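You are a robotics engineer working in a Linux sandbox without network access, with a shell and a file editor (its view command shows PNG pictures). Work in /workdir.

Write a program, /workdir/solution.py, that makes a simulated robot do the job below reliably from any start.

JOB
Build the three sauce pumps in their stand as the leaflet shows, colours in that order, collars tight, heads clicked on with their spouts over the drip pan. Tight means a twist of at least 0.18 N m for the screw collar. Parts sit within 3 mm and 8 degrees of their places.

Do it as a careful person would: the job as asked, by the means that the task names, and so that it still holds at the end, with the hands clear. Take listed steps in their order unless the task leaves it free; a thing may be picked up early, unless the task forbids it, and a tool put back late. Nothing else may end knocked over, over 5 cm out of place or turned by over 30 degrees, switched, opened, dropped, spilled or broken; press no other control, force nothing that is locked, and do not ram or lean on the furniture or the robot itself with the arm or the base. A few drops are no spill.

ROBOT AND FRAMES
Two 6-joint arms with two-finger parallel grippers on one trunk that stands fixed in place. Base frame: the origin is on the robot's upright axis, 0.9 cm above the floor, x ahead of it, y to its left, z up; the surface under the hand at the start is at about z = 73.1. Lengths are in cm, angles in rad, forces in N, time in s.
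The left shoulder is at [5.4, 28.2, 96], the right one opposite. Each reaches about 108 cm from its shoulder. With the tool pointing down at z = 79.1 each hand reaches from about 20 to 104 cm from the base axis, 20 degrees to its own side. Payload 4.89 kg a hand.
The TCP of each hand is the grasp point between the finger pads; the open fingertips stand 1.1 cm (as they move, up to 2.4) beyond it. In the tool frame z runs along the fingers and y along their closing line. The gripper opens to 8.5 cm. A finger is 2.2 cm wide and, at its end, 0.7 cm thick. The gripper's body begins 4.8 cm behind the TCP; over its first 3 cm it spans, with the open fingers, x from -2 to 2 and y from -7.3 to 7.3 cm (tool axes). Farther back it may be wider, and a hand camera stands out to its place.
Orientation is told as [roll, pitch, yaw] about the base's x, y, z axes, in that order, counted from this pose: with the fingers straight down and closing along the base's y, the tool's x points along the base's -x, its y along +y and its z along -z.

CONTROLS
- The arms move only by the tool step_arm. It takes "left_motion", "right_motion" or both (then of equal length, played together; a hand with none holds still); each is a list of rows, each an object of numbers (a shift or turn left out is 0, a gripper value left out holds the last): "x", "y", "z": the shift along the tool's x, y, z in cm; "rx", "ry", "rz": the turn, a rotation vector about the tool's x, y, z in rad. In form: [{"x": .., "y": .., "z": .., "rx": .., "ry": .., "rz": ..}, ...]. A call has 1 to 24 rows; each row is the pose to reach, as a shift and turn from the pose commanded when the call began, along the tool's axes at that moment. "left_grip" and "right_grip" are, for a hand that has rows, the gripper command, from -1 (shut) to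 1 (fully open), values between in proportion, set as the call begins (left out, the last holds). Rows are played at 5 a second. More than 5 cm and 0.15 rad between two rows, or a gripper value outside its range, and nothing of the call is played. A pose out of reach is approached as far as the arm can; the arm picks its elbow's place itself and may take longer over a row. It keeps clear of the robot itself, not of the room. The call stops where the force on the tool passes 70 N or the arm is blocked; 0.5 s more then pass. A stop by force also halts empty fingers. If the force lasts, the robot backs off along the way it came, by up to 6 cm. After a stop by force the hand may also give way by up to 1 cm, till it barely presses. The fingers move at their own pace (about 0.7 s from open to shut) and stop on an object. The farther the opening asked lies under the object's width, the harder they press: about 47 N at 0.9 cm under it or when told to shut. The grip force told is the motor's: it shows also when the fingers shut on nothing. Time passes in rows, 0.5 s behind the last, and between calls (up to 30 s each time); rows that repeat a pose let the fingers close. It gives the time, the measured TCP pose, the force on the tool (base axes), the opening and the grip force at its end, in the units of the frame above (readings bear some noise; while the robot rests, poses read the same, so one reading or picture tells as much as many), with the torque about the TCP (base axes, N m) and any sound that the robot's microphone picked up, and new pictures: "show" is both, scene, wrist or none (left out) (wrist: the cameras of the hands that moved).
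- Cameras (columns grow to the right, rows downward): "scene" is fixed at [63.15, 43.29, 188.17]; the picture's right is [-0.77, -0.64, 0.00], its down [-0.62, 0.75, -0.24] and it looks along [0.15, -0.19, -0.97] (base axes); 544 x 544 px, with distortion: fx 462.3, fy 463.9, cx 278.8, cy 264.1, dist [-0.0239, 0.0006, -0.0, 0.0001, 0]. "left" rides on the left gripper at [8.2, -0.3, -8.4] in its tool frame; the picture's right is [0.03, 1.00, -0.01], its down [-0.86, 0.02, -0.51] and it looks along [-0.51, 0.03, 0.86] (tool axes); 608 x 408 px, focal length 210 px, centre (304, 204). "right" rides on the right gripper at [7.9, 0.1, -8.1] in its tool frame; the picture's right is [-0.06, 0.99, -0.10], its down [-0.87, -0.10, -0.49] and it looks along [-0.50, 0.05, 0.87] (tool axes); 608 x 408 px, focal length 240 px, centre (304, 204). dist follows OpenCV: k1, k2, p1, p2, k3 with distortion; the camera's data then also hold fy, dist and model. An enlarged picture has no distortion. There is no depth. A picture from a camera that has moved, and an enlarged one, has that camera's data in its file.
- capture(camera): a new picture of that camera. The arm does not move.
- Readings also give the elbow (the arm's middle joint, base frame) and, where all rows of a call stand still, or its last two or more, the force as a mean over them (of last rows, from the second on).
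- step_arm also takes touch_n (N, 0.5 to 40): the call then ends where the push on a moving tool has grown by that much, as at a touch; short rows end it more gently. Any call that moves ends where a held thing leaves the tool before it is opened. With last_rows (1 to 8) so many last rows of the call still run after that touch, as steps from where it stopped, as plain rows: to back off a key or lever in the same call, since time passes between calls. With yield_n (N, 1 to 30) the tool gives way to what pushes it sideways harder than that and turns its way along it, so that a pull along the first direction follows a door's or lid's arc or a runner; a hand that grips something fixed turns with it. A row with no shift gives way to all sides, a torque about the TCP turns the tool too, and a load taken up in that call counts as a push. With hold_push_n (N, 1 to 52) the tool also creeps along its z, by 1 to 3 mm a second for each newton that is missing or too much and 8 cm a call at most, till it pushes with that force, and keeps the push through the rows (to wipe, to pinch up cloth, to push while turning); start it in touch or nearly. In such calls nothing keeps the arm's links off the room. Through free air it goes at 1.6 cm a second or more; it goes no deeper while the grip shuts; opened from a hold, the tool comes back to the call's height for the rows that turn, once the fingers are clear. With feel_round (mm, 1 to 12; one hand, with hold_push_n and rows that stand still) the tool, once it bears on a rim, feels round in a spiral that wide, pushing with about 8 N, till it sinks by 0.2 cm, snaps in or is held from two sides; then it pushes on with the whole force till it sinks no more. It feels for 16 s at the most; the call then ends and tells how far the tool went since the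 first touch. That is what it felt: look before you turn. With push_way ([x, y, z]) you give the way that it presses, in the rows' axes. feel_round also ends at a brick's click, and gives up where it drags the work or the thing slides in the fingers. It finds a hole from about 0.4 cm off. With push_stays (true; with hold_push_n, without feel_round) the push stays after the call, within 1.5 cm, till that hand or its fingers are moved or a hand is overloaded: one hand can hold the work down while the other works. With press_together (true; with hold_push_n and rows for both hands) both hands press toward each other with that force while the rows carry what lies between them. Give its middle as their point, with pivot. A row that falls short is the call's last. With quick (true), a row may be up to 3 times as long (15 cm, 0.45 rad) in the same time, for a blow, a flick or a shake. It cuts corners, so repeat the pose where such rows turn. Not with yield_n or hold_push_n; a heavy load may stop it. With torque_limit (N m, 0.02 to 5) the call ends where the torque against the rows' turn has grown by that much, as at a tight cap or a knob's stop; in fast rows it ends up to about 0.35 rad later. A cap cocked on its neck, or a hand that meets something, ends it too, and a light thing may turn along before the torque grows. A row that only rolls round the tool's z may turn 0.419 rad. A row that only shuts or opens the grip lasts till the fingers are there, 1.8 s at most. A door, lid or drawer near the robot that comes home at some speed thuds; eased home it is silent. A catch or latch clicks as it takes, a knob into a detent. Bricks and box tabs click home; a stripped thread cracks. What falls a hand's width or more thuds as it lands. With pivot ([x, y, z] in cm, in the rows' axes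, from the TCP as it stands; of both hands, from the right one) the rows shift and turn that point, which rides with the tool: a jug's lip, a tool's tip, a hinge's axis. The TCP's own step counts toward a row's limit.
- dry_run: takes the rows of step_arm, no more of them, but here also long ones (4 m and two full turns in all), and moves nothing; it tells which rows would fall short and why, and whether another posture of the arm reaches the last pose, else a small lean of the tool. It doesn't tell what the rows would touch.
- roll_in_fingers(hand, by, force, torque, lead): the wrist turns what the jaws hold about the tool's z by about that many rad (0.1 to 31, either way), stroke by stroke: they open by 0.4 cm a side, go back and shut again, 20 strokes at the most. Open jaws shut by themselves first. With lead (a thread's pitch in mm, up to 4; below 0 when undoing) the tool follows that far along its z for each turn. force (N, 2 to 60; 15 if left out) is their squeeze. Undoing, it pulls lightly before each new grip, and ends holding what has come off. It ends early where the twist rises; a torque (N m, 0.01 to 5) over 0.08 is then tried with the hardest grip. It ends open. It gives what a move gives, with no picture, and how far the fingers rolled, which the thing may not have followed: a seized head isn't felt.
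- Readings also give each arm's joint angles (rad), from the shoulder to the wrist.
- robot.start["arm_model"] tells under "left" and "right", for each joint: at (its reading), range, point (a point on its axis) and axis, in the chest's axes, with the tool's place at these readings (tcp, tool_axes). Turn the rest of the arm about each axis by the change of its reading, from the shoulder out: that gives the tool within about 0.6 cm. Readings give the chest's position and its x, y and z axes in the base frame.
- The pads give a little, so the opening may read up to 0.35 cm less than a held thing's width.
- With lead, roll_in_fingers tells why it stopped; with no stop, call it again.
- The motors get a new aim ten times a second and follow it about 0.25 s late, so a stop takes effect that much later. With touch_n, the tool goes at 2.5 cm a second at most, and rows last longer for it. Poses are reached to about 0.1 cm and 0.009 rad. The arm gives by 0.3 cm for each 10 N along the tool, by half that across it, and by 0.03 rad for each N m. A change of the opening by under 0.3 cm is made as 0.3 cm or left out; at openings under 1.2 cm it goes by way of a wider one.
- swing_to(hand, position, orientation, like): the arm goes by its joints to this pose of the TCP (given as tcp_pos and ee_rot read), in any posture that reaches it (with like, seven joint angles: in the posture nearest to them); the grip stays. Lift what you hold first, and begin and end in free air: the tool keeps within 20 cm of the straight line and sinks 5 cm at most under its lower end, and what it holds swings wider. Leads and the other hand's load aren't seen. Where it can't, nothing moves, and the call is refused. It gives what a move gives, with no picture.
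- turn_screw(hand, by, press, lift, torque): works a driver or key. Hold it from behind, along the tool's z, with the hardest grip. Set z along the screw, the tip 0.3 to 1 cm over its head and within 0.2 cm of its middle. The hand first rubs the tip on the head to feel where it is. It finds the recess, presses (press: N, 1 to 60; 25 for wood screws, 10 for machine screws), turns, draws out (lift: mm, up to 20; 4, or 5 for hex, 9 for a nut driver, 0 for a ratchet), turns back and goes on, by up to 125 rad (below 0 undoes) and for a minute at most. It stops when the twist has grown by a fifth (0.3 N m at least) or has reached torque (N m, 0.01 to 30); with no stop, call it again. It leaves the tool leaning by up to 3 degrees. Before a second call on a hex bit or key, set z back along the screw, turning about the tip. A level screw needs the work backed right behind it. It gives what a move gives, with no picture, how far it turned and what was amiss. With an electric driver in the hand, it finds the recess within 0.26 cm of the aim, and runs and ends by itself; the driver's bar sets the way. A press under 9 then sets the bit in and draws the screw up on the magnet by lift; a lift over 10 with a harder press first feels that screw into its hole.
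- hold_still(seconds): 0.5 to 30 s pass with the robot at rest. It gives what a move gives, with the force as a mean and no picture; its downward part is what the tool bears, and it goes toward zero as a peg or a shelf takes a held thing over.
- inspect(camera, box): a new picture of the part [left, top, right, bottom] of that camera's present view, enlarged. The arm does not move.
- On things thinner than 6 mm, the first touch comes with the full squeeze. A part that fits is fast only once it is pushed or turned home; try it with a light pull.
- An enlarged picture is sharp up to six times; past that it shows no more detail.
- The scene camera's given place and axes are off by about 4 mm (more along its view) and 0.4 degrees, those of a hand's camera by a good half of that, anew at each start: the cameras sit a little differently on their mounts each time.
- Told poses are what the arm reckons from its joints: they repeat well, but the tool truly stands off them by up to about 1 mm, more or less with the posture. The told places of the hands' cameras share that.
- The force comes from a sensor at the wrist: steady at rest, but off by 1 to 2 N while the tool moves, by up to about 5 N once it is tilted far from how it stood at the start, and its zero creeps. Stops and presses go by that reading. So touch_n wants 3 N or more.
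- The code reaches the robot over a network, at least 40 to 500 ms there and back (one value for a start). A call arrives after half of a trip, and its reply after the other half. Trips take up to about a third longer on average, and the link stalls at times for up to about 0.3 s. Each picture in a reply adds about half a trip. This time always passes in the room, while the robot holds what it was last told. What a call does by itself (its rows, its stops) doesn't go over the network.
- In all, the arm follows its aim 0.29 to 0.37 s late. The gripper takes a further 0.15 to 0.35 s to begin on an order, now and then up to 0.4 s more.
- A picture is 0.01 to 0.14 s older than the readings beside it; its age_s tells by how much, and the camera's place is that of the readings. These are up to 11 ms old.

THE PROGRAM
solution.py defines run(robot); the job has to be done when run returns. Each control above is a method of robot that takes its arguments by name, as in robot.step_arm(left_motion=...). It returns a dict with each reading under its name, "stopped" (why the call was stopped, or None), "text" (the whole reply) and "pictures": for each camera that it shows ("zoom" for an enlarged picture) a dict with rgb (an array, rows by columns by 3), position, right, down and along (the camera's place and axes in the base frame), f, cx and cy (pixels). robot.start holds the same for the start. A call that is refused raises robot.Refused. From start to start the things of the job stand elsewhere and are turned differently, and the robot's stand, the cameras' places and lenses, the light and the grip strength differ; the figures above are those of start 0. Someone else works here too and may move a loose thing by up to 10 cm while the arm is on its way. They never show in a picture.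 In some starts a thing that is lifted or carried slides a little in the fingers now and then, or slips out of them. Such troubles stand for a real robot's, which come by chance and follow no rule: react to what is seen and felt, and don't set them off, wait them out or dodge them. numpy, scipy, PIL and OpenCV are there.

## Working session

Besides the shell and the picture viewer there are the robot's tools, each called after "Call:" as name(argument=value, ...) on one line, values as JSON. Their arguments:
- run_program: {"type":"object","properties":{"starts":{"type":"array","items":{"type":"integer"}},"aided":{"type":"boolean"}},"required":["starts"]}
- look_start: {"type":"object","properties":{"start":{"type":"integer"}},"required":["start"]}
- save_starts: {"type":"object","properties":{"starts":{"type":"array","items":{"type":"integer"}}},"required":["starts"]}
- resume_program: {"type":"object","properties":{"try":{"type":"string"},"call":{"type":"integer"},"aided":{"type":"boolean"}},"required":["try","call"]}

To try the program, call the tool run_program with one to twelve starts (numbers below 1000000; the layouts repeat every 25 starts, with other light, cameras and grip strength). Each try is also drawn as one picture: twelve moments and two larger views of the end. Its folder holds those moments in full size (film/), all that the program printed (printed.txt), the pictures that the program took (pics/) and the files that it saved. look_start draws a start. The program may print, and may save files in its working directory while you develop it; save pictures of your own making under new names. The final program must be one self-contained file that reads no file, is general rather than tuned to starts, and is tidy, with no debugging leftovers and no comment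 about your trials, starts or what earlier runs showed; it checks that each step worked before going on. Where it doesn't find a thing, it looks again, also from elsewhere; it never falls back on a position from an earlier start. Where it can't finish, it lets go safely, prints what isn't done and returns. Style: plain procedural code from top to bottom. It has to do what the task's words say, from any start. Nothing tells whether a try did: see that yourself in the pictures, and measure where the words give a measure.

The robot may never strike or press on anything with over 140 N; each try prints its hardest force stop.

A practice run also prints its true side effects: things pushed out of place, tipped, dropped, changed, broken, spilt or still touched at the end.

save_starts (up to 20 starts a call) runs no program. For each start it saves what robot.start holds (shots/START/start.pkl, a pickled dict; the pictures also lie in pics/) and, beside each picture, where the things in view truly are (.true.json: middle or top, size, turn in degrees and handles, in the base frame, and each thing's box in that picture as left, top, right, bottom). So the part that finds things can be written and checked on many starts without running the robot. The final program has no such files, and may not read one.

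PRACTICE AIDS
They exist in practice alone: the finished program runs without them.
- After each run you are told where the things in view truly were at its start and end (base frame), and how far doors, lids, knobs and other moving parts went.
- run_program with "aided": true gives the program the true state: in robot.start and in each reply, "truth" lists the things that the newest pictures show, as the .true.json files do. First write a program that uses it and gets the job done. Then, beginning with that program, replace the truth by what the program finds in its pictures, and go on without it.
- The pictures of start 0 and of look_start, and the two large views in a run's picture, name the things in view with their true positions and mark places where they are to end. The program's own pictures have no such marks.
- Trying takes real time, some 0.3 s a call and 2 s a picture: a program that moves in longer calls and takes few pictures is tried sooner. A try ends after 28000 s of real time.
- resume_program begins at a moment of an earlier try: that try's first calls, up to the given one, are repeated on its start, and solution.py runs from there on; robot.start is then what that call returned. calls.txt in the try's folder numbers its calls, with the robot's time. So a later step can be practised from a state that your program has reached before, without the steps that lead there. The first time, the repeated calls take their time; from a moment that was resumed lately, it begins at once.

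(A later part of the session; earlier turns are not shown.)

```bash
cd /workdir && cat src/20_solids.py src/30_arms.py src/40_vision.py
```

```text
# ----------------------------------------------------------------------------
# Shapes: convex solids, with points along their edges and over their skin
# ----------------------------------------------------------------------------

def box(x0, x1, y0, y1, z0, z1):
    return [(x, y, z) for x in (x0, x1) for y in (y0, y1) for z in (z0, z1)]


def ring(radius, z, x=0.0, y=0.0, sides=32):
    angles = np.arange(sides + 1) * math.tau / sides
    return [(x + radius * math.cos(a), y + radius * math.sin(a), z) for a in angles]


def lathe(*profile):
    """The corners of a round solid with this profile of (radius, z)."""
    return [point for radius, z in profile for point in ring(radius, z)]


def rounded(half_x, half_y, radius, *profile):
    """The corners of a box with rounded sides and this profile of (inset, z)."""
    return [(sx * (half_x - radius + (radius - inset) * math.cos(a)),
             sy * (half_y - radius + (radius - inset) * math.sin(a)), z)
            for inset, z in profile for sx in (-1, 1) for sy in (-1, 1)
            for a in np.linspace(0, math.pi / 2, 5)]


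def rod(start, end, radius):
    """The corners of a round bar that lies in the plane x = 0."""
    across = np.cross(unit(np.subtract(end, start)), (1.0, 0.0, 0.0))
    return [np.add(tip, (x, 0, 0)) + y * across
            for tip in (start, end) for x, y, _ in ring(radius, 0, sides=16)]


def depth_outside(planes, points):
    """How far points lie outside a convex solid at least; negative inside."""
    return (points @ planes[:, :3].T + planes[:, 3]).max(axis=1)


def thinned(points, spacing):
    """One point of each cell of this size."""
    return points[np.unique((points / spacing).round(), axis=0, return_index=True)[1]]


def skin_of(hull):
    """Points all over the faces of a convex hull."""
    points = []
    for corners in hull.points[hull.simplices]:
        steps = np.linspace(0, 1, 2 + int(length(np.ptp(corners, axis=0)) / 0.3))
        a, b = (part.ravel() for part in np.meshgrid(steps, steps))
        points.append(np.column_stack([a, b, 1 - a - b])[a + b < 1.001] @ corners)
    return np.concatenate(points)


def make_shape(solids, marks=(), spacing=0.25):
    """Sample solids, and lines (points, face normal) that are drawn on them."""
    hulls = [ConvexHull(corners) for corners in solids]
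    planes = [np.unique(hull.equations.round(6), axis=0) for hull in hulls]
    edges = [(a, b, normal, normal, True, -1)
             for line, normal in marks for a, b in zip(line, line[1:])]
    for owner, hull in enumerate(hulls):
        for face, neighbours in enumerate(hull.neighbors):
            for corner, other in enumerate(neighbours):
                one, two = hull.equations[face, :3], hull.equations[other, :3]
                if other > face and one @ two < 0.99999:
                    a, b = hull.points[np.delete(hull.simplices[face], corner)]
                    edges.append((a, b, one, two, one @ two < 0.7, owner))
    rows = []
    for a, b, one, two, sharp, owner in edges:
        way = np.subtract(b, a)
        count = max(1, round(length(way) / spacing))
        rows += [(*(a + way * (k + 0.5) / count), *way / count, *one, *two, sharp, owner)
                 for k in range(count)]
    rows = np.array(rows)
    for owner, solid in enumerate(planes):
        buried = depth_outside(solid, rows[:, :3]) < 0.004
        rows = rows[~buried | (rows[:, 13] == owner) | (rows[:, 13] < 0)]
    corners = np.concatenate(solids)
    middle = (np.min(solids[0], axis=0) + np.max(solids[0], axis=0)) / 2
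    return SimpleNamespace(
        scale=1.0, solids=solids, planes=planes, corners=corners, middle=middle,
        size=np.linalg.norm(corners - middle, axis=1).max(),
        skin=thinned(np.concatenate([rows[:, :3], *map(skin_of, hulls)]), 0.35),
        at=rows[:, 0:3], way=rows[:, 3:6], one=rows[:, 6:9], two=rows[:, 9:12],
        sharp=rows[:, 12] > 0)


def sized(shape, scale):
    """A shape at this scale of its design."""
    factor = scale / shape.scale
    changed = {name: getattr(shape, name) * factor
               for name in ("scale", "size", "corners", "middle", "skin", "at", "way")}
    changed["solids"] = [np.multiply(corners, factor) for corners in shape.solids]
    changed["planes"] = [planes * (1, 1, 1, factor) for planes in shape.planes]
    return SimpleNamespace(**{**vars(shape), **changed})


def crossings(shape, points, eye):
    """Which sight lines pass through a shape before their point, and which behind it."""
    before = np.zeros(len(points), bool)
    behind = np.zeros(len(points), bool)
    for planes in shape.planes:
        here = points @ planes[:, :3].T + planes[:, 3]
        change = here - (planes[:, :3] @ eye + planes[:, 3])
        part = here / np.where(np.abs(change) < 1e-9, 1e-9, change)
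        enter = np.where(change > -1e-9, part, -np.inf).max(axis=1)
        leave = np.where(change <= -1e-9, part, np.inf).min(axis=1)
        before |= (enter < leave) & (leave > 0) & (enter < 1)
        behind |= (enter < leave) & (leave <= 0)
    return before, behind


def outline(shape, eye):
    """Which edge points of a shape are seen from eye, and which of those lie on its rim."""
    sight = eye - shape.at
    one = (shape.one * sight).sum(axis=1) > 0
    two = (shape.two * sight).sum(axis=1) > 0
    index = np.flatnonzero((one != two) | (one & shape.sharp))
    lifted = shape.at[index] + 0.01 * unit(shape.one[index] + shape.two[index])
    hidden, backed = crossings(shape, lifted, eye)
    return index[~hidden], ((one != two)[index] & ~backed)[~hidden]


# ----------------------------------------------------------------------------
# Arms: reach, bulk and plain moves
# ----------------------------------------------------------------------------

SHOULDER = np.array([6.0, 42.0, 96.0])
UPPER_ARM, FOREARM, WRIST, SIDE_STEP, TOOL = 42.5, 39.2, 10.0, 13.4, 24.2
OPEN = 8.5


def posture(hand, poses):
    """How the arm holds each tool pose: its angles, its stretch and where its joints are."""
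    shoulder = SHOULDER * (1, hand.side, 1)
    wrist = poses[..., :3, 3] - TOOL * poses[..., :3, 2]
    x, y, z = np.moveaxis(wrist - shoulder, -1, 0)
    out = np.sqrt(np.maximum(x * x + y * y - SIDE_STEP ** 2, 1.0))
    heading = np.arctan2(y, x) + np.arctan2(hand.side * SIDE_STEP, out)
    ahead = np.stack([np.cos(heading), np.sin(heading), 0 * heading], axis=-1)
    forward = np.einsum("...i,...ij->...j", ahead, poses[..., :3, :3])
    leftward = np.einsum("...i,...ij->...j", np.cross(UP, ahead), poses[..., :3, :3])
    pitch = np.arctan2(-forward[..., 2], -poses[..., 2, 2])
    lean = np.arcsin(np.clip(leftward[..., 2], -1, 1))
    roll = np.arctan2(-leftward[..., 0], leftward[..., 1])
    out, z = out - WRIST * np.cos(pitch), z + WRIST * np.sin(pitch)
    stretch = np.hypot(out, z)
    rise = np.arctan2(z, out) + np.arccos(np.clip(
        (UPPER_ARM ** 2 + stretch ** 2 - FOREARM ** 2) / (2 * UPPER_ARM * stretch), -1, 1))
    elbow = shoulder + UPPER_ARM * (np.cos(rise)[..., None] * ahead + np.sin(rise)[..., None] * UP)
    cuff = shoulder + out[..., None] * ahead + z[..., None] * UP
    knuckle = cuff - hand.side * SIDE_STEP * np.cross(UP, ahead)
    reached = (stretch > 28) & (stretch < 80.6) & (np.abs(roll) < 2.97) & (np.abs(lean) < 1.1)
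    return SimpleNamespace(angles=np.stack([heading, pitch, lean, roll], axis=-1), stretch=stretch,
                           joints=np.stack([elbow, cuff, knuckle, wrist], axis=-2), reached=reached)


def fingertip(opening):
    """How far the fingertips stand beyond the TCP."""
    return math.sqrt(5.715 ** 2 - (opening / 2 - 0.52) ** 2) - 3.21


def gripper_balls(opening):
    """Balls (x, y, z, radius) that fill the gripper and its camera, in the tool frame."""
    tip, half = fingertip(opening), opening / 2
    finger = [(x, half + 0.42, tip - 0.5, 0.4) for x in (-0.65, 0, 0.65)]
    finger += [(x, half + 0.36, tip - back, 0.4)
               for x in (-0.75, 0, 0.75) for back in (1.0, 1.8, 2.6, 3.4)]
    finger += [(x, half + 0.8, tip - back, 0.55) for x in (-0.55, 0.55) for back in (1.2, 2.1, 3.0)]
    finger += [(x, half + y, tip - back, 0.7)
               for x in (-1.3, 0, 1.3) for y, back in ((0.9, 4.2), (1.8, 4.6), (2.5, 5.1))]
    finger += [(0, half + 1.2, tip - 6.8, 2.2), (0, half / 2 + 2.8, -9.0, 2.4),
               (-1.6, 1.6, -8.4, 2.3), (1.6, 1.6, -8.4, 2.3)]
    body = [(0, 0, -back, 4.6) for back in (11, 14, 17, 20)]
    body += [(-4.4, 0, -11, 2.6), (8.4, 0, -10.2, 3.0), (5.5, 0, -13.5, 2.8)]
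    return np.array(finger + [(x, -y, z, radius) for x, y, z, radius in finger] + body)


def note(hand, reply):
    """Keep the readings of a reply."""
    name, hand.reply = hand.name, reply
    hand.clicks += any(sound in reply["text"].partition("heard")[2] for sound in ("snap", "click"))
    axes = Rotation.from_euler("xyz", reply[f"{name}_ee_rot"]).as_matrix()
    hand.tool = frame(axes, reply[f"{name}_tcp_pos"]) @ DOWN
    hand.force = np.array(reply[f"{name}_contact_force"], float)
    hand.opening = min(reply[f"{name}_grip_width"], OPEN + 0.1)


def between(hand, start, end, step=4.5):
    """Poses along a straight line, turning the way that keeps the wrist in its range."""
    first, last = posture(hand, np.array([start, end])).angles
    count = max(1, math.ceil(apart(start, end)[0] / step))
    while True:
        poses = [start] + [
            frame(Rotation.from_euler("ZYX", angles[:3]).as_matrix(), place)
            @ spin(z=angles[3]) @ DOWN
            for angles, place in zip(np.linspace(first, last, count + 1)[1:],
                                     np.linspace(start[:3, 3], end[:3, 3], count + 1)[1:])]
        widest = max(apart(one, two)[1] for one, two in zip(poses, poses[1:]))
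        if widest < 0.14:
            return poses[1:]
        count = math.ceil(count * widest / 0.135)


def check_load(hand):
    """Let the load's pose follow the hand, and notice when the fingers have lost it."""
    if hand.load:
        place(hand.load, hand.tool @ hand.hold)
        if (hand.opening < max(hand.width - 0.7, hand.width / 2)
                or "left the tool" in (hand.reply["stopped"] or "")):
            kind, hand.load = hand.load.kind, None
            raise Mishap(f"the {kind} slipped out of the fingers")


def play(hand, poses, opening=None, **guard):
    """Move through poses; tell whether the move ran to its end."""
    if opening is not None:
        guard[f"{hand.name}_grip"] = float(np.clip(2 * opening / OPEN - 1, -1, 1))
    for first in range(0, len(poses), 24):
        batch = poses[first:first + 24]
        steps = [inverse(hand.aim) @ pose for pose in batch]
        rows = [dict(zip(("x", "y", "z", "rx", "ry", "rz"),
                         map(float, (*step[:3, 3], *turn_of(step))))) for step in steps]
        note(hand, hand.robot.step_arm(**{f"{hand.name}_motion": rows}, **guard))
        lag = inverse(batch[-1]) @ hand.tool
        distance, angle = apart(batch[-1], hand.tool)
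        trust = 1.0 if hand.reply["stopped"] or distance > 0.12 or angle > 0.012 else 0.25
        hand.aim = batch[-1] @ shift(*trust * lag[:3, 3]) @ spin(*trust * turn_of(lag))
        check_load(hand)
        if hand.reply["stopped"]:
            return False
    return True


def move(hand, pose, step=4.5, **guard):
    """Move straight to a pose and settle there."""
    return play(hand, between(hand, hand.aim, pose, step) + [pose], **guard)


def set_opening(hand, opening):
    """Drive the fingers to an opening and wait till they stand."""
    play(hand, [hand.aim] * 6, opening)


# ----------------------------------------------------------------------------
# Vision: fit the edges of a shape to pictures
# ----------------------------------------------------------------------------

# How far a fit may shift (cm) and turn (rad) something along and about x, y, z.
FIXED = (0, 0, 0, 0, 0, 0)
ON_TABLE = (1.0, 1.0, 0.02, 0.002, 0.002, 0.3)
LOOSE = (1.0, 1.0, 0.1, 0.03, 0.03, 0.3)
UPRIGHT = (1.0, 1.0, 0.5, 0, 0, 0.2)
IN_FINGERS = (0.15, 0.03, 0.15, 0.01, 0.04, 0.02)
IN_PLACE = (0.3, 0.3, 0.03, 0, 0, 0.01)
SEATED = (0.15, 0.15, 0.3, 0.003, 0.003, 0.1)
FREE = (0.5, 0.5, 0.5, 0.05, 0.05, 0.1)
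CAMERA_PLAY = (0.02, 0.02, 0.02, 0.006, 0.006, 0.006)


def camera_of(picture):
    return picture.tool @ picture.hand.mount


def pixels_of(picture, seen):
    """The pixels of points that are given in the camera's frame."""
    return seen[..., :2] / np.maximum(seen[..., 2:], 0.3) * picture.f + picture.centre


def sample(image, pixels):
    """The values of an image at an array (rows, columns, 2) of pixels; 0 outside it."""
    return cv2.remap(image, pixels.astype(np.float32), None, cv2.INTER_LINEAR)


def blot(mask, pixels):
    cv2.fillConvexPoly(mask, cv2.convexHull(pixels.round().astype(np.int32)), 0)


def ramp(values, low, high):
    return np.clip((values - low) / (high - low), 0, 1)


def tinted(colours, tint):
    """How well colours, told against the grey around, go with a tint: 0 to 1."""
    red, blue, light = colours[..., 0], colours[..., 2], colours.max(axis=-1)
    warmth = (red - blue) / (red + 0.5)
    pale = ramp(warmth, 0.36, 0.22)
    return {"vivid": ramp(warmth, 0.14, 0.3), "black": pale * ramp(light, 0.7, 0.4),
            "grey": pale * ramp(light, 0.2, 0.45), "white": ramp(colours.min(axis=-1), 0.9, 1.3),
            "any": 1 + 0 * red}[tint]


def make_picture(hand, shot):
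    """A picture with its slopes, its colours against the grey around, and its free part."""
    picture = SimpleNamespace(hand=hand, tool=hand.tool, f=shot["f"], rgb=shot["rgb"],
                              centre=np.array([shot["cx"], shot["cy"]], np.float32) - 0.5)
    tip, half = fingertip(hand.opening), hand.opening / 2
    hiding = [box(-2.2, 2.2, -4, 4, -7.5, -5.9)]
    for sign in SIGNS:
        hiding += [box(-1.15, 1.15, sign * (half - 0.04), sign * (half + 0.85), -3, tip + 0.05),
                   box(-0.9, 0.9, sign * half, sign * (half + 1.6), -3, tip - 0.4),
                   box(-1.6, 1.6, sign * (half + 0.1), sign * (half + 3.3), -5, tip - 3.7),
                   box(-2.1, 2.1, sign * half, sign * (half + 3.3), -7, tip - 4.6)
                   + box(-2.1, 2.1, sign * 0.5, sign * 4, -7.5, -7)]
    picture.free = np.ones(shot["rgb"].shape[:2], np.float32)
    for corners in hiding:
        blot(picture.free, pixels_of(picture, apply(inverse(hand.mount), corners)))
    smooth = cv2.GaussianBlur(shot["rgb"].astype(np.float32), (0, 0), 0.9)
    values = smooth[picture.free > 0][::7]
    plain = values[(values.min(axis=1) > 0.55 * values.max(axis=1)) & (values.max(axis=1) > 60)]
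    picture.colours = smooth / (np.median(plain if len(plain) > 500 else values, axis=0) + 1)
    picture.slopes = [cv2.Sobel(smooth, cv2.CV_32F, *order, scale=1 / 8)
                      for order in ((1, 0), (0, 1))]
    return picture


def edges_in_view(thing, picture, others):
    """The edge points of a thing that a picture should show."""
    camera = camera_of(picture)
    index, rim = outline(thing.shape, apply(inverse(thing.pose), camera[:3, 3]))
    points = apply(thing.pose, thing.shape.at[index])
    seen = apply(inverse(camera), points)
    pixels = pixels_of(picture, seen)
    ways = pixels_of(picture, seen + thing.shape.way[index] @ thing.pose[:3, :3].T
                     @ camera[:3, :3]) - pixels
    shown = (sample(picture.free, pixels[None])[0] > 0.99) & (seen[:, 2] > 2)
    sights = unit(points - camera[:3, 3])
    for other in others:
        passing = np.linalg.norm(np.cross(middle_of(other) - camera[:3, 3], sights), axis=1)
        near = np.flatnonzero(shown & (passing < other.shape.size))
        if other is not thing and len(near):
            into = inverse(other.pose)
            shown[near] = ~crossings(other.shape, apply(into, (points - 0.15 * sights)[near]),
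                                     apply(into, camera[:3, 3]))[0]
    normals = unit(ways[:, ::-1] * (-1, 1))
    across = np.column_stack([normals, -(normals * seen[:, :2]).sum(axis=1) / seen[:, 2]])
    outward = (thing.shape.one + thing.shape.two)[index] @ thing.pose[:3, :3].T @ camera[:3, :3]
    across *= np.copysign(1, (across * outward).sum(axis=1, keepdims=True))
    weights = np.minimum(np.linalg.norm(ways, axis=1), 10) * np.where(rim, 0.1, 0.04)
    return SimpleNamespace(points=points[shown], pixels=pixels[shown], normals=across[shown, :2],
                           across=across[shown] @ camera[:3, :3].T, weights=weights[shown],
                           grain=seen[shown, 2] / picture.f, rim=rim[shown])


def edges_nearby(picture, view, reach, tint):
    """Offsets (cm) and strengths of the picture's edges across each edge point of a view."""
    reach = int(np.clip(reach / np.median(view.grain), 4, 45))
    steps = np.arange(-reach, reach + 1.0)
    pixels = view.pixels[:, None] + steps[:, None] * view.normals[:, None]
    slope_x, slope_y = (sample(slopes, pixels) for slopes in picture.slopes)
    x, y = view.normals.T[..., None, None]
    across = np.linalg.norm(slope_x * x + slope_y * y, axis=2)
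    along = np.linalg.norm(slope_y * x - slope_x * y, axis=2)[:, 1:-1]
    left, here, right = across[:, :-2], across[:, 1:-1], across[:, 2:]
    peak = (here > left) & (here >= right) & (here > 2 * along)
    offsets = steps[1:-1] + peak * (left - right) / np.minimum(2 * (left + right) - 4 * here, -1e-6)
    strengths = peak * sample(picture.free, pixels)[:, 1:-1] * here ** 2 / (here ** 2 + 25)
    if tint in ("vivid", "black"):
        inside = sample(picture.colours, pixels[:, 1:-1] - 2.5 * view.normals[:, None])
        strengths *= 1 - 0.9 * view.rim[:, None] * (1 - tinted(inside, tint)) ** 2
    best = np.argsort(-strengths, axis=1)[:, :5]
    return (np.take_along_axis(offsets, best, 1) * view.grain[:, None],
            np.take_along_axis(strengths, best, 1))


def levers(view, pivot):
    """How far each edge point moves across its edge for a shift and turn in a pivot's axes."""
    return np.hstack([view.across @ pivot[:3, :3],
                      np.cross(view.points - pivot[:3, 3], view.across) @ pivot[:3, :3]])


def share_of(found, weights, normals):
    """The share of edges that is found; less if the thing could slide along all of those."""
    share = found @ weights / (weights.sum() + 2)
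    slack = 0.3 * np.eye(3)
    least = np.linalg.eigvals(np.linalg.solve((normals.T * weights) @ normals + slack,
                                              (normals.T * weights * found) @ normals + share * slack))
    return float(share * ramp(least.real.min() / (share + 1e-6), 0.18, 0.52))


def fit(thing, pictures, others=(), play=ON_TABLE, doubt=0.4, pivot=None, growth=0, mount=FIXED):
    """Move a thing onto its edges in the pictures; tell what share of them is there.

    doubt is how far off it may be. Its size may change by growth, and the camera's place on
    the hand by mount. The thing moves in the axes of pivot, or else in the base's.
    """
    stiffness = 1 / (np.array([*play, growth, *mount]) + 1e-6) ** 2
    moved = np.zeros(13)
    for spread in [*np.geomspace(doubt, 0.02, 6), 0.015]:
        axes = shift(*middle_of(thing)) if pivot is None else pivot
        rows = []
        for picture in pictures:
            view = edges_in_view(thing, picture, others)
            if len(view.points) > 3:
                swell = (view.across * (view.points - thing.pose[:3, 3])).sum(axis=1)
                rows.append((np.column_stack([levers(view, axes), swell,
                                              -levers(view, picture.tool)]),
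                             *edges_nearby(picture, view, 3 * spread, thing.tint),
                             view.weights, view.grain))
        if not rows:
            return 0.0
        effects, offsets, strengths, weights, grain = map(np.concatenate, zip(*rows))
        blur = np.hypot(spread, 0.8 * grain)
        step = np.zeros(13)
        for _ in range(6):
            misses = (offsets - (effects @ step)[:, None]) / blur[:, None]
            shares = strengths * np.exp(-0.5 * misses ** 2)
            shares /= shares.sum(axis=1, keepdims=True) + 0.15
            pulls = shares * (weights / (2 * blur) ** 2)[:, None]
            step = np.linalg.solve((effects.T * pulls.sum(axis=1)) @ effects + np.diag(stiffness),
                                   effects.T @ (pulls * offsets).sum(axis=1) - stiffness * moved)
        moved += step
        place(thing, axes @ shift(*step[:3]) @ spin(*step[3:6]) @ inverse(axes) @ thing.pose)
        thing.shape = sized(thing.shape, thing.shape.scale * (1 + step[6]))
        hand = pictures[0].hand
        hand.mount = shift(*step[7:10]) @ spin(*step[10:]) @ hand.mount
    misses = (offsets - (effects @ step)[:, None]) / np.hypot(0.05, grain)[:, None]
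    return share_of((strengths * np.exp(-0.5 * misses ** 2)).max(axis=1), weights, effects[:, :3])


def refit(thing, pictures, others, play, pivot=None):
    """Fit a thing close to where it is thought to be, unless it fits clearly better farther off."""
    start, best, best_pose = thing.pose, -1.0, None
    for doubt in (0.12, 0.35, 0.9):
        place(thing, start)
        share = fit(thing, pictures, others, np.multiply(play, max(1, doubt / 0.3)), doubt, pivot)
        if share > best + 0.04:
            best, best_pose = share, thing.pose
    place(thing, best_pose)
    return best
```

```bash
cd /workdir && cat src/45_search.py src/50_plan.py
```

```text
# ----------------------------------------------------------------------------
# Vision: search the table for a kind of thing
# ----------------------------------------------------------------------------

BENCH = (54.0, 120.0, -48.0, 92.0)


def bare(picture, things):
    """The free part of a picture that none of these things covers."""
    mask = picture.free.copy()
    for thing in things:
        for corners in thing.shape.solids:
            seen = apply(inverse(camera_of(picture)) @ thing.pose, corners)
            if seen[:, 2].min() > 1:
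                blot(mask, pixels_of(picture, seen))
    return mask


def grain_of(world, picture, unexplained):
    """For each pixel, the strength and the (doubled) way of the unexplained edges near it."""
    x, y = picture.slopes
    tensor = np.dstack([(x * x + y * y).sum(2), (y * y - x * x).sum(2), -2 * (x * y).sum(2)])
    unexplained = cv2.erode(unexplained, np.ones((5, 5)))
    tensor *= unexplained[..., None] / np.sqrt(tensor[..., :1] + 16)
    height = camera_of(picture)[2, 3] - world.table
    tensor = cv2.GaussianBlur(tensor, (0, 0), 0.28 * picture.f / height)
    return np.dstack([tensor / (tensor[..., :1] + 2.5), unexplained])


def hint_of(world, picture, grain, tint):
    """For each pixel: is it of this tint and near an edge, and does it stand out of the table?"""
    per_cm = picture.f / (camera_of(picture)[2, 3] - world.table)
    narrow, wide = (2 * round(radius * per_cm) + 1 for radius in (0.4, 2.0))
    spot, ground = (cv2.medianBlur(picture.rgb, size) + np.float32(20) for size in (narrow, wide))
    fitting = (cv2.blur(tinted(picture.colours, tint), (3, 3)) * grain[..., 3]
               * ramp(cv2.dilate(grain[..., 0], np.ones((wide, wide))), 0.3, 0.6))
    standing_out = ramp(np.abs(spot / ground - 1).max(axis=2), 0.03, 0.2)
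    return np.dstack([fitting, fitting * standing_out, grain[..., 3]])


def sketch(shape, azimuth, elevation, count=40):
    """A few edge points, and points a step along their edges, as seen from a direction."""
    index, rim = outline(shape, shape.middle + (spin(z=azimuth) @ spin(y=-elevation))[:3, 0] * 45)
    sums = np.cumsum(np.linalg.norm(shape.way[index], axis=1) * np.where(rim, 1, 0.5))
    index = index[np.searchsorted(sums, (np.arange(count) + 0.5) / count * sums[-1])]
    return np.concatenate([shape.at[index], shape.at[index] + 0.1 * unit(shape.way[index])])


def sightings(picture, points):
    """The pixels of points, and how much the picture counts for each."""
    seen = apply(inverse(camera_of(picture)), points)
    pixels = pixels_of(picture, seen)
    return pixels, sample(picture.free, pixels) * ramp(np.linalg.norm(seen, axis=-1), 72, 40)


def edge_scores(shape, poses, picture, grain, sketches):
    """For many poses of a shape: the share of its edges that is found, and that is in view."""
    poses = (inverse(camera_of(picture)) @ poses).astype(np.float32)
    eyes = unit(-np.einsum("ni,nij->nj", poses[:, :3, 3], poses[:, :3, :3]) - shape.middle)
    sides = np.column_stack([np.arctan2(eyes[:, 1], eyes[:, 0]), np.arcsin(eyes[:, 2])])
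    sides, which = np.unique((sides / 0.3).round() @ (1, 1j), return_inverse=True)
    for side in set(sides) - set(sketches):
        sketches[side] = sketch(shape, 0.3 * side.real, 0.3 * side.imag).astype(np.float32)
    points = np.array([sketches[side] for side in sides])[which]
    pixels, ahead = np.split(pixels_of(
        picture, points @ poses[:, :3, :3].transpose(0, 2, 1) + poses[:, None, :3, 3]), 2, axis=1)
    x, y = np.moveaxis(ahead - pixels, -1, 0)
    found = sample(grain, pixels)
    agreeing = (found[..., 1] * (x * x - y * y) + found[..., 2] * 2 * x * y) / (x * x + y * y + 1e-6)
    return np.array([(agreeing * found[..., 3]).mean(axis=1), found[..., 3].mean(axis=1)])


def candidates(world, kind, pictures, area, count):
    """The poses on the table at which a kind of thing fits the pictures best."""
    thing = new_thing(world, kind, None)
    shape, size, alike = thing.shape, thing.shape.size, KINDS[kind][2]
    spacing = 1.0 if size > 9 else 0.6
    spots = np.stack(np.meshgrid(np.arange(*area[:2], spacing), np.arange(*area[2:], spacing), 0),
                     axis=-1)[:, :, 0]
    grains = [grain_of(world, picture, bare(picture, world.things)) for picture in pictures]
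    hints = [hint_of(world, *pair, thing.tint) for pair in zip(pictures, grains)]
    sketches, poses, scores = {}, [], []
    for rest in rests_of(world, thing):
        middles = spots + apply(rest, shape.middle)
        pixels, weights = zip(*(sightings(picture, middles) for picture in pictures))
        weights = weights / (np.sum(weights, axis=0) + 0.3)
        hint = sum(sample(*pair) * share[..., None] for *pair, share in zip(hints, pixels, weights))
        hint /= hint[..., 2:] + 0.1
        likely = hint[..., 0] > 0.35
        alike_here = alike if abs(rest[2, 2]) > 0.999 else 1
        yaws = max(1, math.ceil(math.tau * size / (1.4 * spacing * alike_here)) if alike_here else 1)
        for yaw in np.arange(yaws) * math.tau / (yaws * max(alike_here, 1)):
            batch = np.tile(spin(z=yaw) @ rest, (likely.sum(), 1, 1))
            batch[:, :3, 3] += spots[likely]
            shares = np.zeros((2, len(batch)))
            for picture, grain, weight in zip(pictures, grains, weights[:, likely]):
                used = weight > 0.05
                if used.any():
                    shares[:, used] += weight[used] * edge_scores(shape, batch[used], picture,
                                                                  grain, sketches)
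            score = shares[0] / (shares[1] + 0.15) + 0.25 * (size < 9) * hint[likely, 1]
            best = np.argsort(-score)[:400]
            poses.append(batch[best])
            scores.append(score[best])
    poses, scores = np.concatenate(poses), np.concatenate(scores)
    marks = poses[:, :3] @ np.array([[*shape.middle, 1], [0, 0, 0, 1], [0, 3 * (alike == 1), 0, 1]]).T
    chosen = []
    while len(chosen) < count and len(scores) and scores.max() > 0.2:
        best = scores.argmax()
        chosen.append(poses[best])
        scores[np.linalg.norm(marks - marks[best], axis=1).max(axis=1) < 2.2] = 0
    return chosen


def strangeness(world, picture, tint):
    """The edges that no known thing explains, and the pixels of a tint that none explains."""
    unexplained, explained = picture.free.copy(), 0 * picture.free
    for thing in world.things:
        for pixel in edges_in_view(thing, picture, world.things).pixels:
            cv2.circle(unexplained, pixel.round().astype(int), 1, 0, -1)
        if thing.tint == tint:
            explained = np.maximum(explained, 1 - bare(picture, [thing]))
    grain = grain_of(world, picture, unexplained)
    hint = hint_of(world, picture, np.dstack([grain[..., :3], picture.free]), tint)
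    return grain, hint[..., int(tint == "grey")] * (1 - 0.8 * explained)


def tumbled(world, kind, pictures, area, count):
    """The poses, at any height and slant, at which a kind of thing fits the pictures best.

    Random poses are scored, and the best of them are varied by less and less.
    """
    thing, random, sketches = new_thing(world, kind, None), np.random.default_rng(0), {}
    shape, centre = thing.shape, thing.shape.skin.mean(axis=0)
    probes = random.choice(shape.skin, 24, replace=False)
    grains, hints = zip(*(strangeness(world, picture, thing.tint) for picture in pictures))

    def rate(poses):
        points = probes @ poses[:, :3, :3].transpose(0, 2, 1) + poses[:, None, :3, 3]
        scores = -ramp(points[..., 2].min(axis=1), world.table - 0.2, world.table - 2)
        for picture, grain, hint in zip(pictures, grains, hints):
            found, shown = edge_scores(shape, poses, picture, grain, sketches)
            inside = sample(hint, sightings(picture, points)[0]).mean(axis=1)
            scores += (found / (shown + 0.3) + 0.6 * inside) / len(pictures)
        return scores

    spots = random.uniform((*area[::2], world.table), (*area[1::2], world.table + 16), (999, 999, 3))
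    odds = np.prod([sample(hint, sightings(picture, spots)[0]) + 0.02
                    for picture, hint in zip(pictures, hints)], axis=0, dtype=float).ravel()
    spots = random.choice(spots.reshape(-1, 3), 120000, p=odds / odds.sum())
    axes = Rotation.random(len(spots), random).as_matrix()
    for spread in (0.8, 0.6, 0.4, 0.3, 0.2, 0.12, 0):
        poses = np.tile(np.eye(4), (len(spots), 1, 1))
        poses[:, :3, :3], poses[:, :3, 3] = axes, spots - axes @ centre
        order = np.argsort(-np.concatenate([rate(some) for some in np.array_split(poses, 20)]))
        cells = np.column_stack([spots / 3, axes[:, :, 2] * 2]).round()[order]
        best = order[np.sort(np.unique(cells, axis=0, return_index=True)[1])]
        best = best[:count + round(800 * spread)]
        kept = np.repeat(best, 60)
        noise = random.normal(0, spread, (2, len(kept), 3)) * (np.arange(len(kept)) % 60 > 0)[:, None]
        spots = spots[kept] + noise[0]
        axes = Rotation.from_rotvec(noise[1] * 1.5 / shape.size).as_matrix() @ axes[kept]
    return list(poses[best])


def colours_inside(thing, picture, others):
    """The colours of the picture where it shows the thing."""
    eye = camera_of(picture)[:3, 3]
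    skin = thing.shape.skin[::1 + len(thing.shape.skin) // 150]
    points = apply(thing.pose, skin + 0.2 * unit(thing.shape.middle - skin))
    pixels, weights = sightings(picture, points[None])
    shown = weights[0] > 0.05
    for other in others:
        if other is not thing and length(middle_of(other) - middle_of(thing)) < 25:
            into = inverse(other.pose)
            shown &= ~crossings(other.shape, apply(into, points), apply(into, eye))[0]
    return sample(picture.colours, pixels)[0][shown]


def colours_of(world, thing, pictures):
    return np.concatenate([colours_inside(thing, picture, world.things) for picture in pictures])


def hue_of(colours):
    """The hue of the vivid ones among colours: about 0 for red and 1 for yellow."""
    red, green, blue = colours[tinted(colours, "vivid") > 0.5].T
    return float(np.median((green - blue) / (red - blue))) if len(red) > 4 else math.nan


def colouring(world, thing, pictures):
    """How well the colours agree where the pictures should show a thing, 0 to 1."""
    if thing.kind == "plunger" and thing.pose[2, 2] < 0.95:
        return colouring(among(world, without(world.things, thing)),
                         new_thing(world, "seal", thing.pose), pictures)
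    colours = colours_of(world, thing, pictures)
    if thing.hue is not None and not abs(hue_of(colours) - thing.hue) < 0.22:
        return 0.0
    return float(ramp(tinted(colours, thing.tint).sum() / (len(colours) + 50), 0.0, 0.45))


def match(world, thing, pictures, **freedom):
    """Fit a thing; tell how well its edges and its colours agree with the pictures, 0 to 1."""
    return fit(thing, pictures, world.things, **freedom) * colouring(world, thing, pictures)


def depths_in(thing, other):
    """How deep each point of a thing's skin lies in another thing; negative outside."""
    points = apply(inverse(other.pose) @ thing.pose, thing.shape.skin[::3])
    return -np.min([depth_outside(planes, points) for planes in other.shape.planes], axis=0)


def overlaps(world, thing):
    """Whether a thing would stand where another one is, unless both are parts of one pump."""
    for other in without(world.things, *family(thing)):
        near = length(middle_of(other) - middle_of(thing)) < thing.shape.size + other.shape.size
        nested = (other.pump is not None and other.kind != thing.kind
                  and length(other.pose[:2, 3] - thing.pose[:2, 3]) < 0.8 and thing.pose[2, 2] > 0.98)
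        if near and not nested and ((depths_in(thing, other) > -0.15).mean() > 0.4
                                    or depths_in(other, thing).max() > 0.6):
            return True
    return False


def search(world, kind, pictures, count=1, area=BENCH, hue=None):
    """Add up to count things of a kind to the world; also give the places that leave doubt."""
    trials = [new_thing(world, kind, pose, hue)
              for pose in candidates(world, kind, pictures, area, 12 + 3 * count)]
    own_size = {"growth": 0.1, "doubt": 1.5} if kind == "leaflet" else {}
    rated = [(match(world, thing, pictures, play=LOOSE, **own_size), thing) for thing in trials]
    found, hunches = [], []
    for share, thing in sorted(rated, key=lambda pair: -pair[0]):
        if len(found) == count or overlaps(world, thing):
            continue
        if share > (0.4 if thing.shape.size > 9 else 0.5):
            settle(world, thing)
            found.append(thing)
            world.things.append(thing)
        elif share > 0.25 and all(length(middle_of(thing) - point) > 8 for point in hunches):
            hunches.append(middle_of(thing))
    return found, hunches[:4]


def by_hue(hues):
    """The names of three hues, of which one is each sauce's; None if they are too alike."""
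    if np.diff(np.sort(hues)).min() > 0.08:
        return [("red", "brown", "yellow")[rank] for rank in np.argsort(np.argsort(hues))]
    return None


# ----------------------------------------------------------------------------
# Planning: grips, free spots and ways through the air
# ----------------------------------------------------------------------------

APPROACH = 6.0
NEAR = 97.0
MAKESHIFT = 3
ROUND, FINE = range(0, 360, 15), range(0, 360, 6)
TILTS, SIDEWAYS = range(-135, 136, 15), range(24, 157, 6)


def swivel(line, tilt, sink=0.0):
    """Turn the closing line from y about z, and then tilt the tool about it; in degrees."""
    return spin(z=math.radians(line)) @ shift(x=-sink) @ spin(y=math.radians(tilt))


def full(centre, width, bite, lines, tilts=TILTS, cost=0.0):
    """Holds in which the fingertips reach past a centre by bite."""
    return centre, width, cost, [swivel(line, tilt) @ DOWN @ shift(z=bite)
                                 for line in lines for tilt in tilts]


def shallow(centre, width, depth, lines=FINE, tilts=SIDEWAYS, cost=MAKESHIFT):
    """Holds from the side, in which the pads' corners pass the centre's z axis by depth only."""
    return centre, width, cost, [
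        swivel(line, tilt, depth - 0.5) @ shift(0.6 * np.sign(90 - tilt), 0, -0.5) @ DOWN @ roll
        for roll in turns(2) for line in lines for tilt in tilts]


@cache
def holds():
    """The ways to hold each kind. Makeshift ones are for what lies far off, cramped or fallen."""
    return {
        "stand": [full(shift(0, 3.55, 4.0), 6.8, 1.1, (0, 180), TILTS[8:11]),
                  full(shift(0, 0.45, 4.0), 0.6, 0.9, (0, 180), cost=1),
                  *(full(shift(x, 2.9, 3.6), 2.44, 1.5, (90, 270), cost=2) for x in (-4, 4))],
        "rack": [full(shift(0, 6, 9.9) @ spin(x=lean), 5.0, 1.8, (0, 180), cost=5 * abs(lean))
                 for lean in (-0.25, 0, 0.25)],
        "plate": [full(shift(z=3.5), 6.0, 0.65, (90, 270)),
                  full(shift(z=3.8), 6.0, 0.6, (90, 270), cost=1),
                  shallow(shift(z=3.6), 6.0, 0.07, (90, 270), (30, 45, 60), 2),
                  shallow(shift(z=2.1), 6.0, 0.07, (90, 270)),
                  shallow(shift(z=2.1) @ spin(y=math.pi / 2), 4.2, 0.07, (90, 270)),
                  *(full(shift(x, 0, z), 0.3, 0.3, (0, 180), ROUND, MAKESHIFT + 1)
                    for x in (-2.3, 2.3) for z in (0.7, 3.5))],
        "pan": [full(shift(z=1.4), 5.24, 0.8, (0, 180)),
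                *(full(shift(x, y, 1.8), 0.2, 0.4, (0, 180), [0], 1 + abs(x))
                  for x in (-4, 0, 4) for y in (-2.52, 2.52))],
        "bottle": [full(shift(z=8.0), 5.38, 1.1, ROUND[::6]),
                   full(shift(z=10.6), 3.14, 0.7, ROUND[::2], TILTS[5:14], 1.5),
                   *(shallow(shift(z=z), 5.38, -0.5, ROUND[::6]) for z in (2, 5))],
        "barrel": [full(shift(z=11.3), 2.1, 0.8, ROUND, TILTS[3:16]),
                   full(shift(z=8.0), 2.1, 0.6, ROUND, [*TILTS[:7], *TILTS[12:]]),
                   *(shallow(shift(z=z), 0.75, 0.35) for z in (0.8, 2.8, 4.6)),
                   *(shallow(shift(z=z), 2.1, 0.4) for z in (7.4, 10.9)),
                   shallow(shift(z=9.7), 3.12, 0.4)],
        "plunger": [full(shift(z=6.5), 1.2, 1.0, ROUND[::2]),
                    shallow(shift(z=6.3), 1.2, 0.43, FINE, (30, 45, 60), 2),
                    *(shallow(shift(z=z), 1.2, 0.35) for z in (3.3, 6.5))],
        "collar": [full(shift(z=1.1), 4.16, 0.6, ROUND[::2]),
                   full(shift(z=0.9), 4.16, 0.4, ROUND, ROUND, MAKESHIFT),
                   full(shift(z=2.7), 2.96, 0.3, ROUND, TILTS[4:15], MAKESHIFT)],
        "head": [full(shift(z=1.7), 3.1, 0.9, range(50, 131, 20)),
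                 full(shift(z=1.7), 3.1, 0.9, range(230, 311, 20), cost=0.5),
                 *(full(shift(z=1.9), 3.1, 0.3, range(side + 50, side + 131, 10), FINE, MAKESHIFT)
                   for side in (0, 180)),
                 *(shallow(shift(0, -y, 1.74) @ spin(x=math.pi / 2), 0.86, 0.4) for y in (3.5, 5.8))],
    }


def grips_of(thing, limit=np.inf):
    """The ways to hold a thing that cost less than a limit, with the tool's pose in its frame."""
    scale, grips = thing.shape.scale, []
    for centre, width, cost, tools in holds()[thing.kind]:
        width *= scale
        poses = frame(centre[:3, :3], scale * centre[:3, 3]) @ tools @ shift(z=-fingertip(width))
        grips += [SimpleNamespace(pose=pose, width=width, cost=cost,
                                  opening=width + (1 if cost < MAKESHIFT else 0.6))
                  for pose in poses if cost < limit]
    return grips


def obstacles(things):
    return cKDTree(np.concatenate([np.empty((0, 3))]
                                  + [apply(thing.pose, thing.shape.skin) for thing in things]))


def gaps(world, tree, centres, radii, enough):
    """The room around each ball, up to enough."""
    room = np.minimum(centres[..., 2] - world.table - radii, enough)
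    for radius in np.unique(radii):
        alike = radii == radius
        nearest = tree.query(centres[:, alike], distance_upper_bound=radius + enough)[0]
        room[:, alike] = np.minimum(room[:, alike], nearest - radius)
    return room


def clearance(world, tree, hand, poses, balls, enough=2.5):
    """For each tool pose, the least room around the fingers and around the rest of the arm."""
    joints = posture(hand, poses).joints
    links = np.concatenate([np.linspace(joints[:, k], joints[:, k + 1], count, axis=1)[:, 1:]
                            for k, count in enumerate((6, 3, 3))], axis=1)
    centres = balls[:, :3] @ poses[:, :3, :3].transpose(0, 2, 1) + poses[:, None, :3, 3]
    radii = np.concatenate([balls[:, 3], np.full(links.shape[1], 6.5)])
    room = gaps(world, tree, np.concatenate([centres, links], axis=1), radii, enough)
    return room[:, radii < 1].min(axis=1), room[:, radii >= 1].min(axis=1)


def effort(hand, poses):
    """What it costs an arm to hold each tool pose; endless where it can't."""
    held = posture(hand, poses)
    tilt = np.arccos(np.clip(-poses[..., 2, 2], -1, 1))
    cost = 1.5 * tilt ** 2 + 0.05 * held.angles[..., 3] ** 2 + 0.5 * ramp(held.stretch, 77, 81)
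    return np.where(held.reached & (tilt < 1.2), cost, np.inf)


def grip_costs(world, grips, poses, tree=None):
    """The cost of each (pose of a thing, hand, grip), of taking or leaving the thing there."""
    if len(poses) > 1 and len(poses) * len(grips) > 12000:
        return np.concatenate([grip_costs(world, grips, half, tree) for half in np.array_split(poses, 2)])
    tools = np.asarray(poses)[:, None] @ np.array([grip.pose for grip in grips])
    openings = np.array([grip.opening for grip in grips])
    costs = []
    for hand in world.hands:
        cost = effort(hand, tools) + [grip.cost for grip in grips]
        cost[~posture(hand, shift(z=APPROACH) @ tools).reached] = np.inf
        cost[~posture(hand, tools @ shift(z=-APPROACH)).reached] = np.inf
        for opening in np.unique(openings) if tree else ():
            for back, shut in ((0, 0), (0, 1), (0.4 * APPROACH, 0), (APPROACH, 0)):
                tried = np.isfinite(cost) & (openings == opening)
                fingers, rest = clearance(world, tree, hand, tools[tried] @ shift(z=-back),
                                          gripper_balls(opening - shut), 1.5)
                crowding = 0.4 * ramp(fingers, 0.8, 0) ** 2 + 0.4 * ramp(rest, 1.5, 0)
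                cost[tried] += np.where((fingers > 0.06) & (rest > 0.2), crowding, np.inf)
        costs.append(cost)
    return np.stack(costs, axis=1)


def footprint(thing, pose=None):
    points = apply(thing.pose if pose is None else pose, thing.shape.skin)
    return thinned(points[:, :2], 1.0)


def table_border(world):
    """The lines round the things on the table, with some more room to the left and right."""
    points = np.concatenate([footprint(thing) for thing in world.things])
    wider = np.concatenate([points + (0, 8), points - (0, 8)])
    wider = wider[np.abs(wider[:, 1] - points[:, 1].mean()) < 55]
    return ConvexHull(np.concatenate([points, wider])).equations


def inside_table(world, points):
    """How far points (x, y) lie inside the known part of the table."""
    return -(points @ world.border[:, :2].T + world.border[:, 2]).max(axis=-1)


def free_poses(world, thing, shunned=(), rests=1):
    """Roomy places all over the table to put a thing down, off the shunned footprints."""
    others = without(world.things, *family(thing))
    taken = cKDTree(np.concatenate([*map(footprint, others), *shunned,
                                    *(footprint(other, other.home) for other in others)]))
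    spots = np.mgrid[BENCH[0]:NEAR:2, BENCH[2]:BENCH[3]:2].reshape(2, -1).T
    poses, costs = [], []
    for way in rests_of(world, thing)[:rests]:
        for rest in turns(12) @ way:
            covered = spots[:, None] + footprint(thing, rest)
            room = taken.query(covered, distance_upper_bound=8)[0].min(axis=1)
            margin = inside_table(world, covered).min(axis=1)
            cost = (2 * ramp(room, 8, 0) ** 2 + ramp(margin, 6, 0)
                    + 0.02 * np.linalg.norm(spots - middle_of(thing)[:2], axis=1))
            order = [k for k in np.argsort(cost) if room[k] > 1.5 and margin[k] > 0]
            cells = np.unique((spots[order] / 16).round(), axis=0, return_index=True)[1]
            poses += [shift(*spots[order[k]]) @ rest for k in cells]
            costs += [cost[order[k]] for k in cells]
    return np.reshape(poses, (-1, 4, 4)), np.reshape(costs, (-1, 1, 1))


def within_reach(hand, pose):
    """A pose, drawn in toward the shoulder as far as the arm needs."""
    inward = unit(SHOULDER[:2] * (1, hand.side) - pose[:2, 3])
    while posture(hand, pose).stretch > 80.8:
        pose = shift(*0.5 * inward) @ pose
    return pose


def detour(world, hand, goal):
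    """How far aside to carry a load at half way, so that it passes over bare table."""
    start, end = middle_of(hand.load)[:2], apply(goal @ hand.hold, hand.load.shape.middle)[:2]
    offsets = np.mgrid[-24:25:2, -24:25:2].reshape(2, -1).T
    bends = (start + end) / 2 + offsets
    ways = np.concatenate([np.linspace(start, bends, 25), np.linspace(bends, end, 25)])
    taken = cKDTree(np.concatenate([*map(footprint, without(world.things, *family(hand.load)))]))
    far = np.linalg.norm(ways - SHOULDER[:2] * (1, hand.side), axis=-1)
    risks = (1 + 4 * ramp(taken.query(ways)[0], 6, 1) + 12 * ramp(inside_table(world, ways), 7, 0)
             + 8 * ramp(far, 84, 92))
    costs = (risks[1:] * np.linalg.norm(np.diff(ways, axis=0), axis=-1)).sum(axis=0)
    return offsets[np.argmin(costs + 0.1 * np.linalg.norm(offsets, axis=1))]


def travel(world, hand, goal, opening=None):
    """Go to a pose through the air: an empty hand well above everything, a load low and slowly."""
    balls = gripper_balls(max(hand.opening, opening or 0))
    passage = [hand.aim] + between(hand, hand.aim, goal, 2.0 if hand.load else 4.0)
    floors = [max(world.table + 16, min(hand.aim[2, 3], goal[2, 3]))] * len(passage)
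    if hand.load:
        points = thinned(apply(hand.hold, hand.load.shape.skin), 1.2)
        balls = np.concatenate([balls, np.column_stack([points, np.full(len(points), 0.4)])])
        aside = detour(world, hand, goal)
        passage = [shift(*aside * (1 - abs(part))) @ pose
                   for part, pose in zip(np.linspace(-1, 1, len(passage)), passage)]
        floors = [pose[2, 3] + world.table + 2.5 - lowest(hand.load, pose @ hand.hold)
                  for pose in passage]
    tree = obstacles(without(world.things, *family(hand.load)))
    levels = []
    for pose, floor in zip(passage, floors):
        tried = np.array([shift(z=floor - pose[2, 3] + rise) @ pose for rise in range(26)])
        room = np.min(clearance(world, tree, hand, tried, balls, 1.6), axis=0)
        levels.append(floor + 1 + max(np.flatnonzero(room < 1.5), default=-1))
    levels[0], levels[-1] = max(levels[0], hand.aim[2, 3]), max(levels[-1], goal[2, 3])
    places = np.array(passage)[:, :2, 3]
    spans = np.linalg.norm(places - places[:, None], axis=-1)
    levels = (levels - (4 if hand.load else 0.7) * np.maximum(spans - 4.2, 0)).max(axis=1)
    stops = [hand.aim, *(within_reach(hand, shift(z=level - pose[2, 3]) @ pose)
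                         for pose, level in zip(passage, levels)), goal]
    path = [pose for one, two in zip(stops, stops[1:]) if max(apart(one, two)) > 0.001
            for pose in between(hand, one, two, 3.5 if hand.load else 4.9)]
    if not play(hand, path + [goal] * 2, opening):
        raise Mishap(f"the {hand.name} arm was stopped: {hand.reply['stopped']}")


def rest_pose(hand):
    return shift(48, 50 * hand.side, 110) @ DOWN


def take_turn(world, hand):
    """Get the other hand out of this one's way."""
    for other in without(world.hands, hand):
        if apart(other.aim, rest_pose(other))[0] > 1:
            travel(world, other, rest_pose(other))
```

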